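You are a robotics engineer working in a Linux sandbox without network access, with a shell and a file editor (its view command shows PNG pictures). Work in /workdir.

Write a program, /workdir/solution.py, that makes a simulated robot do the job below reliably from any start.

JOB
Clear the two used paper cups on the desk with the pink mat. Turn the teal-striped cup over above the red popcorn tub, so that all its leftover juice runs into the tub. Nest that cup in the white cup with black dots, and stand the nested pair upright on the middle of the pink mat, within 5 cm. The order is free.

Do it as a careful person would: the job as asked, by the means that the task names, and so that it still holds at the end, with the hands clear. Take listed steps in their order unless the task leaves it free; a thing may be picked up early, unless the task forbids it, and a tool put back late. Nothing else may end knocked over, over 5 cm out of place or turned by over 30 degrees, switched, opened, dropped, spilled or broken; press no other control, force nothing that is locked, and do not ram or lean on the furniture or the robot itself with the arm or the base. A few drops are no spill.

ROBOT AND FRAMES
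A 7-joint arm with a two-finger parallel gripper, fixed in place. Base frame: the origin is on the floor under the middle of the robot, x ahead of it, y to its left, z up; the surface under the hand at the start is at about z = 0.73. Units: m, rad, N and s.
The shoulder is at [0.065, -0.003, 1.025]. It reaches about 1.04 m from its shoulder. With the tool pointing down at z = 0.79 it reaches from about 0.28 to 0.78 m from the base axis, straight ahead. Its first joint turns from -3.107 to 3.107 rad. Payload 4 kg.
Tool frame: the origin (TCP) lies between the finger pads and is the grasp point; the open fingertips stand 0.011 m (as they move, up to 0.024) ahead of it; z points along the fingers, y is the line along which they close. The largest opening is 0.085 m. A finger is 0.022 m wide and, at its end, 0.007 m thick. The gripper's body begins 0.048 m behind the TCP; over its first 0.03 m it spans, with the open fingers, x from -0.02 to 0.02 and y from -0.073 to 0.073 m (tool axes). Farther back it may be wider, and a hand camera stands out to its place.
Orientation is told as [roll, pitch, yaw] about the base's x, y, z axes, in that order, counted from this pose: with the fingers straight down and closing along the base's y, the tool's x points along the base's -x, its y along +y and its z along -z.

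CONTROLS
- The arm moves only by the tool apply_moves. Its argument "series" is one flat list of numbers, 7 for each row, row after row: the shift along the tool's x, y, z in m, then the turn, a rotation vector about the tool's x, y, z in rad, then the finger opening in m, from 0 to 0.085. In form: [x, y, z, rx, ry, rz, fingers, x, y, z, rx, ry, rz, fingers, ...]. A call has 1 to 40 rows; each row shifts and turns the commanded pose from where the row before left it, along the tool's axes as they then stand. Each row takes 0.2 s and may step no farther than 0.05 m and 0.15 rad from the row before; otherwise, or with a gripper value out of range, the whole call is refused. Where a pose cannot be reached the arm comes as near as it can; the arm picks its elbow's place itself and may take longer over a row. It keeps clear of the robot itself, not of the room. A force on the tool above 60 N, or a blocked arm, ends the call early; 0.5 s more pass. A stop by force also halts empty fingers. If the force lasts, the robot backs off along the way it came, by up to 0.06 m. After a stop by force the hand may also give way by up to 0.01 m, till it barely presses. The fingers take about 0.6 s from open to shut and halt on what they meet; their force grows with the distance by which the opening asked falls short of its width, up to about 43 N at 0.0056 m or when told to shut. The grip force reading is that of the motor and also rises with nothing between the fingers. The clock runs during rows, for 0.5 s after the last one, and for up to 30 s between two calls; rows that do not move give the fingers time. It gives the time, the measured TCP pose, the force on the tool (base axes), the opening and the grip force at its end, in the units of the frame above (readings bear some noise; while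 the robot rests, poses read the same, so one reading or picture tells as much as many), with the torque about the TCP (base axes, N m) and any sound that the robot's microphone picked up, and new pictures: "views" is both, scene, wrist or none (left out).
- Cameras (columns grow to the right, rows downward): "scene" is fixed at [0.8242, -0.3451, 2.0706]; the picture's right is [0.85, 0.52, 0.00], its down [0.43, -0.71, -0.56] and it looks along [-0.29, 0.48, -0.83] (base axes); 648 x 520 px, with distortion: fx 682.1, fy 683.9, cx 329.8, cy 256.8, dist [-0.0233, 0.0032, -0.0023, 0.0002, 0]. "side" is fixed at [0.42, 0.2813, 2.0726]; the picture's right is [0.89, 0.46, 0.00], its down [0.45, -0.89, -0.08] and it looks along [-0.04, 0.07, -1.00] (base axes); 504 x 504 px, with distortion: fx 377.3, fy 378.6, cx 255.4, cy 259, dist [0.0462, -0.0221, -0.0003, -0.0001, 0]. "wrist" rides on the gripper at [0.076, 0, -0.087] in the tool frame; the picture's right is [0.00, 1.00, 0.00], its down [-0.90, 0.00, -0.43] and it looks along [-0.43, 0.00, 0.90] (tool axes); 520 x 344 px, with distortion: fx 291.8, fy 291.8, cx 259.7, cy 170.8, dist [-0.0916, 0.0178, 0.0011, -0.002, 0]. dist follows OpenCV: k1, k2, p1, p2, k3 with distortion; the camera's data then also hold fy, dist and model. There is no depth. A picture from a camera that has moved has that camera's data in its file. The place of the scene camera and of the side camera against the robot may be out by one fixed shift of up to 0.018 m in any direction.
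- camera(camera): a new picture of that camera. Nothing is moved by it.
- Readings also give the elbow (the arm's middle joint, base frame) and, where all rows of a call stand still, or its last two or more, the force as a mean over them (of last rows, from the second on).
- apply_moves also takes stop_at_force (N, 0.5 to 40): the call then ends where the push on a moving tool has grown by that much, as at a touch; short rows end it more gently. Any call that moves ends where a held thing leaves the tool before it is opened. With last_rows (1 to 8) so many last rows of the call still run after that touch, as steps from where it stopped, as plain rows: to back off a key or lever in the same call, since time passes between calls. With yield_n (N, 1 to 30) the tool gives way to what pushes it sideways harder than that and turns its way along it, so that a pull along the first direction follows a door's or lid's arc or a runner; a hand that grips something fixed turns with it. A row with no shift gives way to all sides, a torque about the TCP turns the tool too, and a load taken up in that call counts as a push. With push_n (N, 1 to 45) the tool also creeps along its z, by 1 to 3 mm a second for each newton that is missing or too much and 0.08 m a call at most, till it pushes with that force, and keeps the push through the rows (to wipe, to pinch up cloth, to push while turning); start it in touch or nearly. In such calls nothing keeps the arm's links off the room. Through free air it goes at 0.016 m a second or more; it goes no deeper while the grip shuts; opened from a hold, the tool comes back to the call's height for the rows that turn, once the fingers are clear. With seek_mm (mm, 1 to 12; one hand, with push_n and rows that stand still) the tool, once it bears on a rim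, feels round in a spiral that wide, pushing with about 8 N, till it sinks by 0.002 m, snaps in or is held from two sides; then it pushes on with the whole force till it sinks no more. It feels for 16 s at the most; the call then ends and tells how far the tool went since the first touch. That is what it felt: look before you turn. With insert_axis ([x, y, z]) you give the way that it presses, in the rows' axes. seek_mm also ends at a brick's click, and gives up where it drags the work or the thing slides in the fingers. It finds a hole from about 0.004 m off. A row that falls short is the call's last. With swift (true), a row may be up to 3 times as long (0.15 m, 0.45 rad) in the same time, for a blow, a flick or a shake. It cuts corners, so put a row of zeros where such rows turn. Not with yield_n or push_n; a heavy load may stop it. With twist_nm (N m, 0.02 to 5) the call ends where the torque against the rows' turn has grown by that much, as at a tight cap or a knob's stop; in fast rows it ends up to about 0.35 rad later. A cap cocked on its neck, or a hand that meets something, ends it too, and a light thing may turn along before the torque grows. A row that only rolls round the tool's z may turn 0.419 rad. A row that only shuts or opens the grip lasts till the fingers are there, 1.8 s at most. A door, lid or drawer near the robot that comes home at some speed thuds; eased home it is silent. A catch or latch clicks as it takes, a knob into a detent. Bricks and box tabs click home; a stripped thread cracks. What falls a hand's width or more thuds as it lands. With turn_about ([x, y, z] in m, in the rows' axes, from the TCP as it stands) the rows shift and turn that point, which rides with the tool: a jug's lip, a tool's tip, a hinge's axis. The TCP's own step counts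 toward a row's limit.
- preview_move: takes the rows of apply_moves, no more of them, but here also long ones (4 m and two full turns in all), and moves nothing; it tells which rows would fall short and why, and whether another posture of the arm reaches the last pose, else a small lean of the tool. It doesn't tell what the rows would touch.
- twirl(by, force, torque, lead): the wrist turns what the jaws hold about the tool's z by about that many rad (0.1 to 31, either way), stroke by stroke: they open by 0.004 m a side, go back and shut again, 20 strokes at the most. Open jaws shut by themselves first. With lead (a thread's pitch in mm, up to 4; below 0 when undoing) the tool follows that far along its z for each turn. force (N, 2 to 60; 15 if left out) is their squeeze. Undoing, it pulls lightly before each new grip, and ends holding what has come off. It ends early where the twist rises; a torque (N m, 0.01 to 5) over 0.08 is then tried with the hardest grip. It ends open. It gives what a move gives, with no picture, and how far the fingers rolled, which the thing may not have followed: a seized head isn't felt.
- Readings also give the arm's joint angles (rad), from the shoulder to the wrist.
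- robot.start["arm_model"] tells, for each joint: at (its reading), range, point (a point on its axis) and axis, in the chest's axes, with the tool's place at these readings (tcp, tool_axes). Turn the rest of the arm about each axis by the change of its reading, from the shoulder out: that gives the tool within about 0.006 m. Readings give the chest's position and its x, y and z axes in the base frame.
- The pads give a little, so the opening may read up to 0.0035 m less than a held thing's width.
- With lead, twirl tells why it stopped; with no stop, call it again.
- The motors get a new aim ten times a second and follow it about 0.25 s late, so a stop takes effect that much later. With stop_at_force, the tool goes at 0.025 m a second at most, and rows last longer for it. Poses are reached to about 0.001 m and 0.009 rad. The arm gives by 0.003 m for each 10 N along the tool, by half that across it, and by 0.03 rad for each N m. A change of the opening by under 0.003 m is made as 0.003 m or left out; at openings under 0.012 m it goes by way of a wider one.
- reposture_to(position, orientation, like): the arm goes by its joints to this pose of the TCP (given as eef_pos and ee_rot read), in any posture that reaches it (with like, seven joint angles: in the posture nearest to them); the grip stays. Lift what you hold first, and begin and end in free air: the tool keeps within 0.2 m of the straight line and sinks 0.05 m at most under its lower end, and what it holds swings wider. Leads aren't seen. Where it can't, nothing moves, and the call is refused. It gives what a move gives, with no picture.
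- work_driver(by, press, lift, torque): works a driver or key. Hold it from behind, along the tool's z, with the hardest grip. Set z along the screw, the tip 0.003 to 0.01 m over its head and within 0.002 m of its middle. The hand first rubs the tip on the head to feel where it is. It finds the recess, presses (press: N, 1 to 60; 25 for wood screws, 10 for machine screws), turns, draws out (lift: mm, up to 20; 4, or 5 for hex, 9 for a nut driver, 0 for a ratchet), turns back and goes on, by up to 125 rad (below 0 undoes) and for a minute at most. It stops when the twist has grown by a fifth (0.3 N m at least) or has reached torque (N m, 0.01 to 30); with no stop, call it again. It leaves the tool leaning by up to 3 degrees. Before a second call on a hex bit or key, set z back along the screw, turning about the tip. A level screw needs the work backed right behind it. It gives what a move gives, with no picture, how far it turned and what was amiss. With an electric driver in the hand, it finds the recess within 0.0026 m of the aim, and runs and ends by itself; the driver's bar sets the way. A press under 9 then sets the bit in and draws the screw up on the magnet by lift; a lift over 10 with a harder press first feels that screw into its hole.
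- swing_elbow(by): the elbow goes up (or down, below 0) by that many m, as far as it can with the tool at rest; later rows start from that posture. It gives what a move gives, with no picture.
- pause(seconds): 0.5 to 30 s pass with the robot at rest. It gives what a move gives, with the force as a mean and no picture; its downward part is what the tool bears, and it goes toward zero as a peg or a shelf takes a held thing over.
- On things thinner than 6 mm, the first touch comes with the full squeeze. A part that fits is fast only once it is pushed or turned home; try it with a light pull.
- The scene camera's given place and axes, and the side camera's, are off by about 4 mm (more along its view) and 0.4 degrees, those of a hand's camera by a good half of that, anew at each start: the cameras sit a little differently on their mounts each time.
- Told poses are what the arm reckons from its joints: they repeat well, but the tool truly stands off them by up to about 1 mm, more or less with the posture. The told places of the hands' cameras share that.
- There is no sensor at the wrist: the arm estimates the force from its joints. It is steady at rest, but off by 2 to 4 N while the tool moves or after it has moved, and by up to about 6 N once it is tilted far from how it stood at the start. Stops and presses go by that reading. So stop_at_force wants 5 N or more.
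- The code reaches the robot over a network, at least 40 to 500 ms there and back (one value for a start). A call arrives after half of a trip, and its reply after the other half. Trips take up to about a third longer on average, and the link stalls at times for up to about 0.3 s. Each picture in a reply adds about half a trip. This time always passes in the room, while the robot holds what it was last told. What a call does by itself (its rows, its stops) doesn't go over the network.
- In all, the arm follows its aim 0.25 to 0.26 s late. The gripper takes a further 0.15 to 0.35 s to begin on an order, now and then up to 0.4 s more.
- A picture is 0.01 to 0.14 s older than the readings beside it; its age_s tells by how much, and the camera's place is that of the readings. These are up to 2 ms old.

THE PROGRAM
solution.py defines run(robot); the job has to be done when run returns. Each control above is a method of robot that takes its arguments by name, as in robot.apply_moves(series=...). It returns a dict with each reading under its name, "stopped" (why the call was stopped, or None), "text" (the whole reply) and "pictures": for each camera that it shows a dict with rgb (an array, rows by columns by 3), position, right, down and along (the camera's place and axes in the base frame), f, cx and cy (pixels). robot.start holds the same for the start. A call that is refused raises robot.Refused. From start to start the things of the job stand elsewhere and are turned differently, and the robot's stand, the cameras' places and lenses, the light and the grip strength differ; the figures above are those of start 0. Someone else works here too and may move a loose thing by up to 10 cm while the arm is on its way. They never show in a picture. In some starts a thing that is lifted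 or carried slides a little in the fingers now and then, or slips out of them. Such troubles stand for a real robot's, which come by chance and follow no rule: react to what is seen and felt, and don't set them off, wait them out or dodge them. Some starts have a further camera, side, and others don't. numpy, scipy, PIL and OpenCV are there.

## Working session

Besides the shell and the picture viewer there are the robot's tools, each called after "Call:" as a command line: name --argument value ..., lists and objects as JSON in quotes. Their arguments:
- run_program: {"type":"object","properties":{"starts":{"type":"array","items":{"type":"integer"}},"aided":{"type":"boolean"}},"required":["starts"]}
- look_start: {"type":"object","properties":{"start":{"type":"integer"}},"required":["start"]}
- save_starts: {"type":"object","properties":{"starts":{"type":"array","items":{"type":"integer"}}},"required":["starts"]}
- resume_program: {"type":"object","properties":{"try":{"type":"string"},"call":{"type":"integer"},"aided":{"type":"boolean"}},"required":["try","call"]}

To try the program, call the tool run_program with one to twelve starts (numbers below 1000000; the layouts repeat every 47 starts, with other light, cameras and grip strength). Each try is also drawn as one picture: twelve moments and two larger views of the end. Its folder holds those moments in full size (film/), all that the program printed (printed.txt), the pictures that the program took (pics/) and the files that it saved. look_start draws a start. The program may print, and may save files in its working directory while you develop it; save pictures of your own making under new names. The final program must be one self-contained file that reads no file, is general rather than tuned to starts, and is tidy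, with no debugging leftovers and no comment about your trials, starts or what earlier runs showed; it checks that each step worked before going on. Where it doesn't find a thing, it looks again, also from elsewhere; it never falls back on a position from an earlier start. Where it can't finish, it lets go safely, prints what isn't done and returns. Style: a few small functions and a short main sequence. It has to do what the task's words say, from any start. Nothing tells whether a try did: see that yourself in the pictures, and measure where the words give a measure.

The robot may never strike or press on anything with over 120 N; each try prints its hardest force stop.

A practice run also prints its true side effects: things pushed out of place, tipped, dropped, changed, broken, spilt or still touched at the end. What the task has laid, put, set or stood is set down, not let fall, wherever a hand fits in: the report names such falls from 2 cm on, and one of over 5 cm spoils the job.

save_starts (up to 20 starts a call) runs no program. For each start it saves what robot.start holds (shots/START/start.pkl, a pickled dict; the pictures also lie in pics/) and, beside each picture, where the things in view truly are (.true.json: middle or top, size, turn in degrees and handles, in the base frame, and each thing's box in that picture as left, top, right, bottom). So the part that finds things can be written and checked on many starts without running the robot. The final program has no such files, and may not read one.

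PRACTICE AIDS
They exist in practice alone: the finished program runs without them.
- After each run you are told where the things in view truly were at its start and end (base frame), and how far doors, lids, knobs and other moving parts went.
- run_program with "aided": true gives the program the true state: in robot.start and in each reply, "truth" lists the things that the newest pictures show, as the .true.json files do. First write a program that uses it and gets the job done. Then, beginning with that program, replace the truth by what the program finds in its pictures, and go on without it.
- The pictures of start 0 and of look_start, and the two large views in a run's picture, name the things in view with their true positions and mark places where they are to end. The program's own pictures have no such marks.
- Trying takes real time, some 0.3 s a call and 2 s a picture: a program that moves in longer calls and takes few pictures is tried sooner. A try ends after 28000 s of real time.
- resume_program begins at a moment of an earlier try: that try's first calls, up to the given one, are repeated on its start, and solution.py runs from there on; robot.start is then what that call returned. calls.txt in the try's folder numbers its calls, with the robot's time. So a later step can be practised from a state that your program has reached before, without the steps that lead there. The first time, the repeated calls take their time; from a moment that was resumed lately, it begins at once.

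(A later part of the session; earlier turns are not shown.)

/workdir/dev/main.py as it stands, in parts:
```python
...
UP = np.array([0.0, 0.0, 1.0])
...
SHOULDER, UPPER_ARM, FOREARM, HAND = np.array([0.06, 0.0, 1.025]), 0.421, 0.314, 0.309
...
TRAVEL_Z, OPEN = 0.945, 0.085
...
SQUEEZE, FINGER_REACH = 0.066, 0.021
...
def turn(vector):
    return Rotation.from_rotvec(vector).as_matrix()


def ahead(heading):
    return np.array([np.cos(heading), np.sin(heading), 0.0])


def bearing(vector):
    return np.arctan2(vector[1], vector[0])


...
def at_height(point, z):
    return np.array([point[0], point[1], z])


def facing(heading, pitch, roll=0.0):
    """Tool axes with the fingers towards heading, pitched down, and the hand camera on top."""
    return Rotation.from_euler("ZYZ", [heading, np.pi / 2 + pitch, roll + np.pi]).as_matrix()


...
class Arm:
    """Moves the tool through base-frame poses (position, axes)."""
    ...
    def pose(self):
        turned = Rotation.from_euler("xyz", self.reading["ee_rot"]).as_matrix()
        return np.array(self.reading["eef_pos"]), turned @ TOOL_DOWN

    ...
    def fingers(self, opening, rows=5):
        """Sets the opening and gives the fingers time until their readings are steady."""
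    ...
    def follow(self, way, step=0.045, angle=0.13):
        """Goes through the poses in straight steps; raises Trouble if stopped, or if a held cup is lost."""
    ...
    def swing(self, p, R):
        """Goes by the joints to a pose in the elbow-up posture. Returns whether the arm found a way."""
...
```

```bash
cd /workdir && for a in 5:62,70 9:57,63 10:14,20 13:66,73 14:50,58 3:99,112; do s=${a%%:*}; echo start $s; sed -n ${a##*:}p runs/014_start$s/trace.txt | sed 's/empty_and_nest\///; s/ el\[.*//; s/stopped in row/r/; s/the held thing left the tool/LEFT/; s/ *; the comm[a-z]*//' | cut -c1-190; done
```

```text
start 5
62 pour/follow 9 t110.9 [0.635, 0.072, 0.92] w68.0 f5.9 Fz-1 H[0, 0, -20]/34 |q[-0.4, 0.8, -0.1, 1.8, 1.8, -1.0, -0.0]
63 pour/picture wrist H[-1, -1, -19]/35
64 pour/follow 29 t118.0 [0.61, 0.092, 0.91] w68.0 f5.2 Fz-1 H[0, 0, -19]/91 |q[-0.4, 0.7, -0.2, 1.9, 1.8, -0.9, 1.3]
65 pour/follow 34 t125.5 [0.565, 0.082, 0.995] w68.0 f6.0 Fz-1 H[-1, 0, -20]/160 |q[-0.8, 1.1, -0.4, 2.0, 1.6, -1.4, 2.8]
66 pour/follow 34 t133.0 [0.63, 0.066, 0.916] w68.0 f5.7 Fz-0 H[0, 0, -19]/1 |q[-0.4, 0.8, -0.0, 1.8, 1.8, -1.1, -0.7]
67 pour/picture wrist H[0, -1, -19]/1
68 nest/sight_dotted/travel/rise/follow 2 t134.6 [0.631, 0.066, 0.946] w68.0 f5.4 Fz-2 H[0, -1, -20]/1 |q[-0.4, 0.7, -0.0, 1.8, 1.8, -1.1, -0.8]
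69 nest/sight_dotted/travel/swing 0 t137.2 [0.44, 0.378, 0.945] w65.7 f0.1 Fz1 H[-48, 17, -183]/82 STOP LEFT pose is now the  ##heard: thud |q[0.3, 0.6, -0.0, 2.0, 1.7, -1.0, -0.6]
70 nest/sight_dotted/travel/swing/call wrist H[-41, 25, -182]/82
start 9
57 pour/follow 34 t107.6 [0.524, 0.114, 0.916] w68.3 f4.1 Fz-3 H[3, 4, -18]/9 |q[-0.3, 0.6, -0.0, 2.3, 1.3, -1.0, -0.2]
58 pour/follow/call wrist H[3, 4, -18]/9
59 pour/picture wrist H[3, 4, -18]/9
60 nest/sight_dotted/travel/rise/follow 2 t109.0 [0.524, 0.113, 0.946] w68.3 f4.2 Fz-2 H[3, 4, -19]/9 |q[-0.3, 0.5, -0.0, 2.3, 1.3, -0.9, -0.4]
61 nest/sight_dotted/travel/swing 0 t111.5 [0.336, 0.392, 0.945] w68.3 f4.2 Fz-3 H[3, 4, -19]/9 |q[0.4, 0.5, -0.0, 2.2, 1.6, -1.0, -0.5]
62 nest/sight_dotted/travel/swing 0 t112.8 [0.283, 0.424, 0.945] w66.3 f0.1 Fz-2 H[-51, -19, -180]/82 STOP LEFT pose is now the  ##heard: thud |q[0.5, 0.5, -0.0, 2.2, 1.7, -1.0, -0.5]
63 nest/sight_dotted/travel/swing/call wrist H[-51, -24, -180]/82
start 10
14 centre_dotted/centre/pick/squeeze/fingers 5 t21.4 [0.628, 0.462, 0.785] w68.0 f5.6 Fz4 T:t[0.45, 0.259, 0.765]/0 p[0.714, 0.194, 0.785]/0 t[0.628, 0.463, 0.765]/0 |q[0.6, 1.0, -0.0, 1.8, 
15 centre_dotted/centre/pick/squeeze/fingers 2 t22.7 [0.628, 0.462, 0.785] w68.0 f6.2 Fz4 |q[0.6, 1.0, -0.0, 1.8, 0.1, -0.7, -0.0]
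16 centre_dotted/centre/pick/follow 3 t24.1 [0.627, 0.462, 0.798] w68.0 f5.7 Fz-0 H[1, 0, -20]/0 |q[0.6, 1.0, -0.0, 1.8, 0.1, -0.7, -0.0]
17 centre_dotted/centre/pick/follow/call wrist H[1, 0, -20]/0
18 centre_dotted/centre/set_down/travel/rise/follow 6 t26.6 [0.628, 0.461, 0.945] w68.0 f5.3 Fz1 H[2, -2, -18]/4 |q[0.6, 0.7, -0.1, 1.8, 0.1, -0.4, -0.1]
19 centre_dotted/centre/set_down/travel/swing 0 t29.0 [0.396, 0.618, 0.949] w65.9 f0.1 Fz0 H[45, 70, -184]/82 STOP LEFT pose is now the  ##heard: thud |q[0.9, 0.7, -0.0, 1.9, 0.6, -0.5, -0.4
20 centre_dotted/centre/set_down/travel/swing/call wrist H[79, 101, -184]/82
start 13
66 pour/follow 34 t115.9 [0.509, 0.173, 0.995] w69.1 f5.9 Fz0 H[-1, 0, -21]/160 |q[1.3, 1.1, 0.3, 2.2, -1.5, -1.5, 2.8]
67 pour/follow 34 t123.3 [0.497, 0.109, 0.917] w69.1 f5.8 Fz1 H[-1, -1, -21]/0 |q[0.9, 0.6, 0.0, 2.4, -1.4, -1.0, 0.2]
68 pour/picture wrist H[-1, -1, -21]/0
69 nest/sight_dotted/travel/rise/follow 2 t124.6 [0.497, 0.11, 0.945] w69.1 f5.7 Fz0 H[-1, -1, -20]/0 |q[0.9, 0.5, 0.0, 2.3, -1.5, -1.0, 0.4]
70 nest/sight_dotted/travel/swing 0 t127.4 [0.53, 0.291, 0.945] w69.1 f5.9 Fz1 H[-1, -1, -20]/0 |q[0.8, 0.5, 0.0, 2.3, -0.8, -0.8, 0.3]
71 nest/sight_dotted/travel/swing 0 t130.2 [0.477, 0.423, 0.945] w69.1 f6.1 Fz1 H[0, 0, -20]/0 |q[0.8, 0.5, -0.0, 2.2, -0.1, -0.7, 0.1]
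72 nest/sight_dotted/travel/swing 0 t132.0 [0.447, 0.46, 0.948] w65.9 f0.0 Fz-0 H[-42, -37, -186]/82 STOP LEFT pose is now the  ##heard: thud |q[0.8, 0.5, -0.0, 2.2, 0.2, -0.7, -0.1]
73 nest/sight_dotted/travel/swing/call wrist H[-42, -37, -186]/82
start 14
50 pour/follow 34 t92.8 [0.696, 0.02, 0.916] w68.0 f5.1 Fz4 H[3, 1, -20]/0 |q[-0.4, 0.8, -0.0, 1.7, 1.7, -0.9, -0.8]
51 pour/picture wrist H[3, 1, -20]/0
52 nest/sight_dotted/travel/rise/follow 2 t94.4 [0.696, 0.02, 0.946] w68.0 f4.6 Fz1 H[3, 1, -20]/0 |q[-0.4, 0.7, -0.0, 1.7, 1.7, -0.9, -0.9]
53 nest/sight_dotted/travel/swing 0 t97.5 [0.378, 0.38, 0.945] w67.7 f3.9 Fz-1 H[4, 0, -14]/4 STOP LEFT pose is now the  |q[0.3, 0.6, -0.0, 2.0, 1.8, -1.1, -0.6]
54 nest/sight_dotted/travel/swing/call wrist H[4, 0, -14]/4
55 nest/sight_dotted/travel/swing/check_grip/squeeze/fingers 2 t99.0 [0.379, 0.38, 0.945] w67.7 f3.4 Fz-0 H[4, 1, -14]/4 |q[0.3, 0.6, -0.0, 2.0, 1.8, -1.1, -0.6]
56 nest/sight_dotted/travel/swing 0 t100.8 [0.285, 0.407, 0.945] w66.8 f1.5 Fz-1 H[8, 1, -8]/14 STOP LEFT pose is now the  |q[0.4, 0.6, -0.0, 2.1, 1.8, -1.1, -0.5]
57 nest/sight_dotted/travel/swing/call wrist H[8, 0, -8]/14
58 nest/sight_dotted/travel/swing/check_grip/squeeze/fingers 2 t102.3 [0.286, 0.407, 0.945] w66.8 f1.3 Fz-1 H[8, 0, -8]/14 |q[0.4, 0.6, -0.0, 2.1, 1.8, -1.1, -0.5]
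start 3
99 nest/sight_dotted/look/picture scene H[5, 1, -17]/2
100 nest/picture wrist H[5, 1, -17]/2
101 nest/follow 7 t148.6 [0.492, 0.263, 0.877] w68.0 f4.4 Fz-1 H[5, 1, -17]/2 |q[-0.2, 0.8, -0.2, 2.2, 1.4, -0.8, -0.2]
102 nest/picture wrist H[5, 0, -17]/2
103 nest/follow 9 t151.2 [0.49, 0.26, 0.826] w65.9 f0.7 Fz2 H[6, 0, -2]/18 STOP r 9: LEFT |q[-0.1, 0.9, -0.2, 2.2, 1.3, -0.9, -0.0]
104 nest/follow/call wrist H[6, 0, -2]/18
105 nest/follow/check_grip/squeeze/fingers 2 t152.3 [0.49, 0.259, 0.826] w65.9 f1.2 Fz1 H[6, 1, -1]/18 |q[-0.1, 0.9, -0.2, 2.2, 1.3, -0.9, -0.0]
106 nest/follow/check_grip/squeeze/fingers 2 t153.5 [0.49, 0.26, 0.826] w64.3 f2.7 Fz1 H[7, 1, -2]/18 |q[-0.1, 0.9, -0.2, 2.2, 1.3, -0.9, -0.0]
107 nest/follow/check_grip/squeeze/fingers 2 t154.5 [0.49, 0.259, 0.826] w64.3 f2.8 Fz1 H[7, 1, -2]/18 |q[-0.1, 0.9, -0.2, 2.2, 1.3, -0.9, -0.0]
108 nest/follow 1 t155.2 [0.49, 0.26, 0.825] w64.3 f2.8 Fz2 H[6, 1, -2]/18 |q[-0.1, 0.9, -0.2, 2.2, 1.3, -0.9, -0.0]
109 nest/let_go/fingers 5 t157.2 [0.49, 0.259, 0.824] w85.1 f0.0 Fz-0 T:t[0.493, 0.274, 0.793]/0 p[0.382, -0.438, 0.785]/0 t[0.493, 0.274, 0.768]/0 |q[-0.1, 0.9, -0.2, 2.2, 1.3, -0.9, -0.0]
110 nest/let_go/follow 3 t158.4 [0.49, 0.259, 0.864] w85.1 f0.0 Fz0 |q[-0.2, 0.8, -0.2, 2.2, 1.4, -0.8, -0.1]
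111 inspect/travel/rise/follow 4 t159.8 [0.491, 0.259, 0.945] w85.1 f0.0 Fz-2 |q[-0.2, 0.6, -0.3, 2.2, 1.5, -0.8, -0.5]
112 inspect/travel/swing 0 t162.2 [0.47, 0.159, 0.945] w85.1 f0.1 Fz-4 |q[-0.4, 0.8, -0.0, 2.1, 1.8, -1.4, -0.2]
```

```bash
cd /workdir && cat > dev/exp_grip.py <<'E'

def run(robot):
    arm = Arm(robot)
    r = robot.camera(camera='scene')
    p, R = arm.pose(); h = bearing(R[:,2])
    def cup(r):
        return min((t for t in r['truth'] if t['name']=='treat cup'), key=lambda t: np.linalg.norm(np.array(t['centre'])-arm.pose()[0]))
    def st(tag):
        t = cup(arm.reading); q, Q = arm.pose()
        off = 1000*turn(-bearing(Q[:,1])*UP+np.pi/2*UP) @ (t['centre']-q)
        print(tag, 't%.1f' % arm.reading['time_s'], np.round(off).astype(int).tolist(), t['tilt'], 'w%.1f f%.1f' % (1000*arm.reading['width'], arm.reading['finger_force']), 'STOP' if arm.reading['stopped'] else '')
        if np.linalg.norm(off) > 120: raise SystemExit
    rim = np.array(cup(r)['centre']) + .035*UP
    if MODE == 'rim':
        p = p + 0.016*UP; arm.follow([(p, R)], step=.01); arm.fingers(0.0685)
    elif MODE == 'pinch':
        arm.follow([(p + .08*UP, R)], step=.02)
        R = facing(h, np.radians(89)); R = turn(-0.15*ahead(h)) @ R
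        p = rim + 0.0355*ahead(h+np.pi/2) + 0.004*UP
        arm.opening = 0.03
        arm.follow([(p + .06*UP, R), (p, R)], step=.02); arm.fingers(0.0)
    else:
        arm.fingers(SQUEEZE)
    st('gripped')
    try:
        p = at_height(p, TRAVEL_Z); arm.follow([(p, R)], step=.03); st('up')
        for i in range(8):
            T = turn((0.0 if i % 2 else 0.45)*UP)
            q, Q = SHOULDER + T @ (p - SHOULDER), T @ R
            if MODE == 'slow': arm.follow([(q, Q)], step=.015)
            else: arm.swing(q, Q)
            st('move%d' % i)
    except SystemExit: pass
    except Trouble as e: print(e); 
E
(cat dev/main.py; echo "MODE='slow'"; cat dev/exp_grip.py) > solution.py
```

```text
(no output)
```

Call:
resume_program --try "014_start10" --call 13 --aided true

```text
start 10: the program ran to its end; ended at 32 s after 6 calls; force stops 0; side effects: treat cup tipped; picture: runs/015_start10/film.png
truly, at the start (base frame, m): treat cup middle [0.45, 0.259, 0.765], turned 5.0 degrees; popcorn tub middle [0.714, 0.194, 0.785], turned -101.0 degrees; treat cup middle [0.627, 0.462, 0.765], turned 38.0 degrees; pink desk mat middle [0.216, 0.654, 0.731], turned 47.0 degrees
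truly, at the end (base frame, m): treat cup middle [0.45, 0.259, 0.765], turned 5.0 degrees; popcorn tub middle [0.714, 0.194, 0.785], turned -101.0 degrees; treat cup middle [0.41, 0.657, 0.765], turned -99.0 degrees; pink desk mat middle [0.216, 0.654, 0.731], turned 47.0 degrees; plate pack middle [0.601, 0.813, 0.74], turned 45.0 degrees; plate pack middle [0.336, 1.043, 0.74], turned 45.0 degrees
gripped t23.1 [-1, 0, -20] 0 w68.0 f5.9 
up t25.1 [-2, 2, -18] 4 w67.6 f4.7 
move0 t31.4 [-10, 39, -180] 82 w65.9 f0.1
```

```bash
cd /workdir && (cat dev/main.py; echo "MODE='rim'"; cat dev/exp_grip.py) > solution.py
```

```text
(no output)
```

Call:
resume_program --try "014_start10" --call 13 --aided true

```text
start 10: the program ran to its end; ended at 39 s after 10 calls; force stops 0; side effects: treat cup tipped; picture: runs/016_start10/film.png
truly, at the start (base frame, m): treat cup middle [0.45, 0.259, 0.765], turned 5.0 degrees; popcorn tub middle [0.714, 0.194, 0.785], turned -101.0 degrees; treat cup middle [0.627, 0.462, 0.765], turned 38.0 degrees; pink desk mat middle [0.216, 0.654, 0.731], turned 47.0 degrees
truly, at the end (base frame, m): treat cup middle [0.45, 0.259, 0.765], turned 5.0 degrees; popcorn tub middle [0.714, 0.194, 0.785], turned -101.0 degrees; treat cup middle [0.386, 0.75, 0.766], turned -145.0 degrees; pink desk mat middle [0.216, 0.654, 0.731], turned 47.0 degrees; plate pack middle [0.601, 0.813, 0.74], turned 45.0 degrees; plate pack middle [0.336, 1.043, 0.74], turned 45.0 degrees
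gripped t24.2 [0, -1, -34] 1 w70.5 f5.0 
up t26.0 [-1, -1, -35] 1 w70.5 f3.3 
move0 t28.3 [-1, -1, -35] 1 w70.5 f3.4 
move1 t31.1 [0, -1, -35] 1 w69.9 f3.4 
move2 t34.0 [-1, -2, -36] 2 w69.9 f3.4 
move3 t36.9 [0, -3, -37] 5 w69.9 f3.1 
move4 t39.1 [-74, -32, -180] 82 w69.2 f0.1 STOP
```

```bash
cd /workdir && (cat dev/main.py; echo "MODE='pinch'"; cat dev/exp_grip.py) > solution.py
```

```text
(no output)
```

Call:
resume_program --try "014_start10" --call 13 --aided true

```text
start 10: the program ran to its end; ended at 33 s after 6 calls; force stops 0; side effects: treat cup is still touched; picture: runs/017_start10/film.png
truly, at the start (base frame, m): treat cup middle [0.45, 0.259, 0.765], turned 5.0 degrees; popcorn tub middle [0.714, 0.194, 0.785], turned -101.0 degrees; treat cup middle [0.627, 0.462, 0.765], turned 38.0 degrees; pink desk mat middle [0.216, 0.654, 0.731], turned 47.0 degrees
truly, at the end (base frame, m): treat cup middle [0.45, 0.259, 0.765], turned 5.0 degrees; popcorn tub middle [0.714, 0.194, 0.785], turned -101.0 degrees; treat cup middle [0.626, 0.461, 0.821], turned 39.0 degrees; pink desk mat middle [0.216, 0.654, 0.731], turned 47.0 degrees; plate pack middle [0.919, 0.467, 0.74], turned 45.0 degrees; plate pack middle [0.601, 0.813, 0.74], turned 45.0 degrees
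gripped t30.8 [0, 36, -39] 0 w5.1 f41.5 
the arm did not get there (None)
```

```bash
cd /workdir && sed -i 's/p = at_height(p, TRAVEL_Z); arm.follow(\[(p, R)\], step=.03); st(.up.)/p0 = p + .03*UP; p = at_height(p*(.85 if MODE=="pinch" else 1), TRAVEL_Z); arm.follow([(p0, R), (p, R)], step=.03); st("up")/; s/range(8)/range(14)/' dev/exp_grip.py && (cat dev/main.py; echo "MODE='pinch'"; cat dev/exp_grip.py) > solution.py
```

```text
(no output)
```

Call:
resume_program --try "014_start10" --call 13 --aided true

```text
start 10: the program ran to its end; ended at 39 s after 20 calls; force stops 0; side effects: treat cup is still touched; picture: runs/018_start10/film.png
truly, at the start (base frame, m): treat cup middle [0.45, 0.259, 0.765], turned 5.0 degrees; popcorn tub middle [0.714, 0.194, 0.785], turned -101.0 degrees; treat cup middle [0.627, 0.462, 0.765], turned 38.0 degrees; pink desk mat middle [0.216, 0.654, 0.731], turned 47.0 degrees
truly, at the end (base frame, m): treat cup middle [0.45, 0.259, 0.765], turned 5.0 degrees; popcorn tub middle [0.714, 0.194, 0.785], turned -101.0 degrees; treat cup middle [0.536, 0.389, 0.907], turned 37.0 degrees; pink desk mat middle [0.216, 0.654, 0.731], turned 47.0 degrees
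gripped t31.7 [0, 36, -38] 0 w5.1 f40.8 
up t34.4 [0, 36, -39] 0 w5.1 f41.2 
move0 t34.4 [0, 36, -39] 0 w5.1 f41.2 
move1 t34.4 [0, 36, -39] 0 w5.1 f41.2 
move2 t34.4 [0, 36, -39] 0 w5.1 f41.2 
move3 t34.4 [0, 36, -39] 0 w5.1 f41.2 
move4 t34.4 [0, 36, -39] 0 w5.1 f41.2 
move5 t34.4 [0, 36, -39] 0 w5.1 f41.2 
move6 t34.4 [0, 36, -39] 0 w5.1 f41.2 
move7 t34.4 [0, 36, -39] 0 w5.1 f41.2 
move8 t34.4 [0, 36, -39] 0 w5.1 f41.2 
move9 t34.4 [0, 36, -39] 0 w5.1 f41.2 
move10 t34.4 [0, 36, -39] 0 w5.1 f41.2 
move11 t34.4 [0, 36, -39] 0 w5.1 f41.2 
move12 t34.4 [0, 36, -39] 0 w5.1 f41.2 
move13 t34.4 [0, 36, -39] 0 w5.1 f41.2
```

```bash
cd /workdir && sed -i "s/if MODE == 'slow': arm.follow(\[(q, Q)\], step=.015)/if MODE in ('slow','pinch'): arm.follow([(q, Q)], step=.03)/" dev/exp_grip.py && (cat dev/main.py; echo "MODE='pinch'"; cat dev/exp_grip.py) > solution.py
```

```text
(no output)
```

Call:
resume_program --try "014_start10" --call 13 --aided true

```text
start 10: the program ran to its end; ended at 66 s after 17 calls; force stops 0; side effects: none; picture: runs/019_start10/film.png
truly, at the start (base frame, m): treat cup middle [0.45, 0.259, 0.765], turned 5.0 degrees; popcorn tub middle [0.714, 0.194, 0.785], turned -101.0 degrees; treat cup middle [0.627, 0.462, 0.765], turned 38.0 degrees; pink desk mat middle [0.216, 0.654, 0.731], turned 47.0 degrees
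truly, at the end (base frame, m): treat cup middle [0.45, 0.259, 0.765], turned 5.0 degrees; popcorn tub middle [0.714, 0.194, 0.785], turned -101.0 degrees; treat cup middle [0.31, 0.563, 0.769], turned 69.0 degrees; pink desk mat middle [0.216, 0.654, 0.731], turned 47.0 degrees; plate pack middle [0.601, 0.813, 0.74], turned 45.0 degrees
gripped t31.7 [0, 35, -39] 1 w4.7 f40.7 
up t34.5 [0, 36, -39] 1 w4.7 f41.1 
move0 t37.3 [0, 36, -39] 1 w4.7 f41.0 
move1 t40.1 [0, 36, -39] 1 w4.7 f40.8 
move2 t42.9 [0, 35, -39] 1 w4.7 f40.8 
move3 t45.7 [0, 36, -40] 0 w4.7 f40.8 
move4 t48.6 [0, 36, -39] 1 w4.7 f40.5 
move5 t51.5 [0, 36, -39] 1 w4.7 f41.0 
move6 t54.3 [0, 36, -39] 1 w4.7 f40.6 
move7 t57.1 [0, 36, -39] 1 w4.7 f40.6 
move8 t59.9 [0, 36, -40] 1 w4.7 f40.5 
move9 t62.8 [0, 36, -39] 1 w4.7 f40.9 
move10 t65.6 [3, 9, -168] 25 w0.0 f32.9
```

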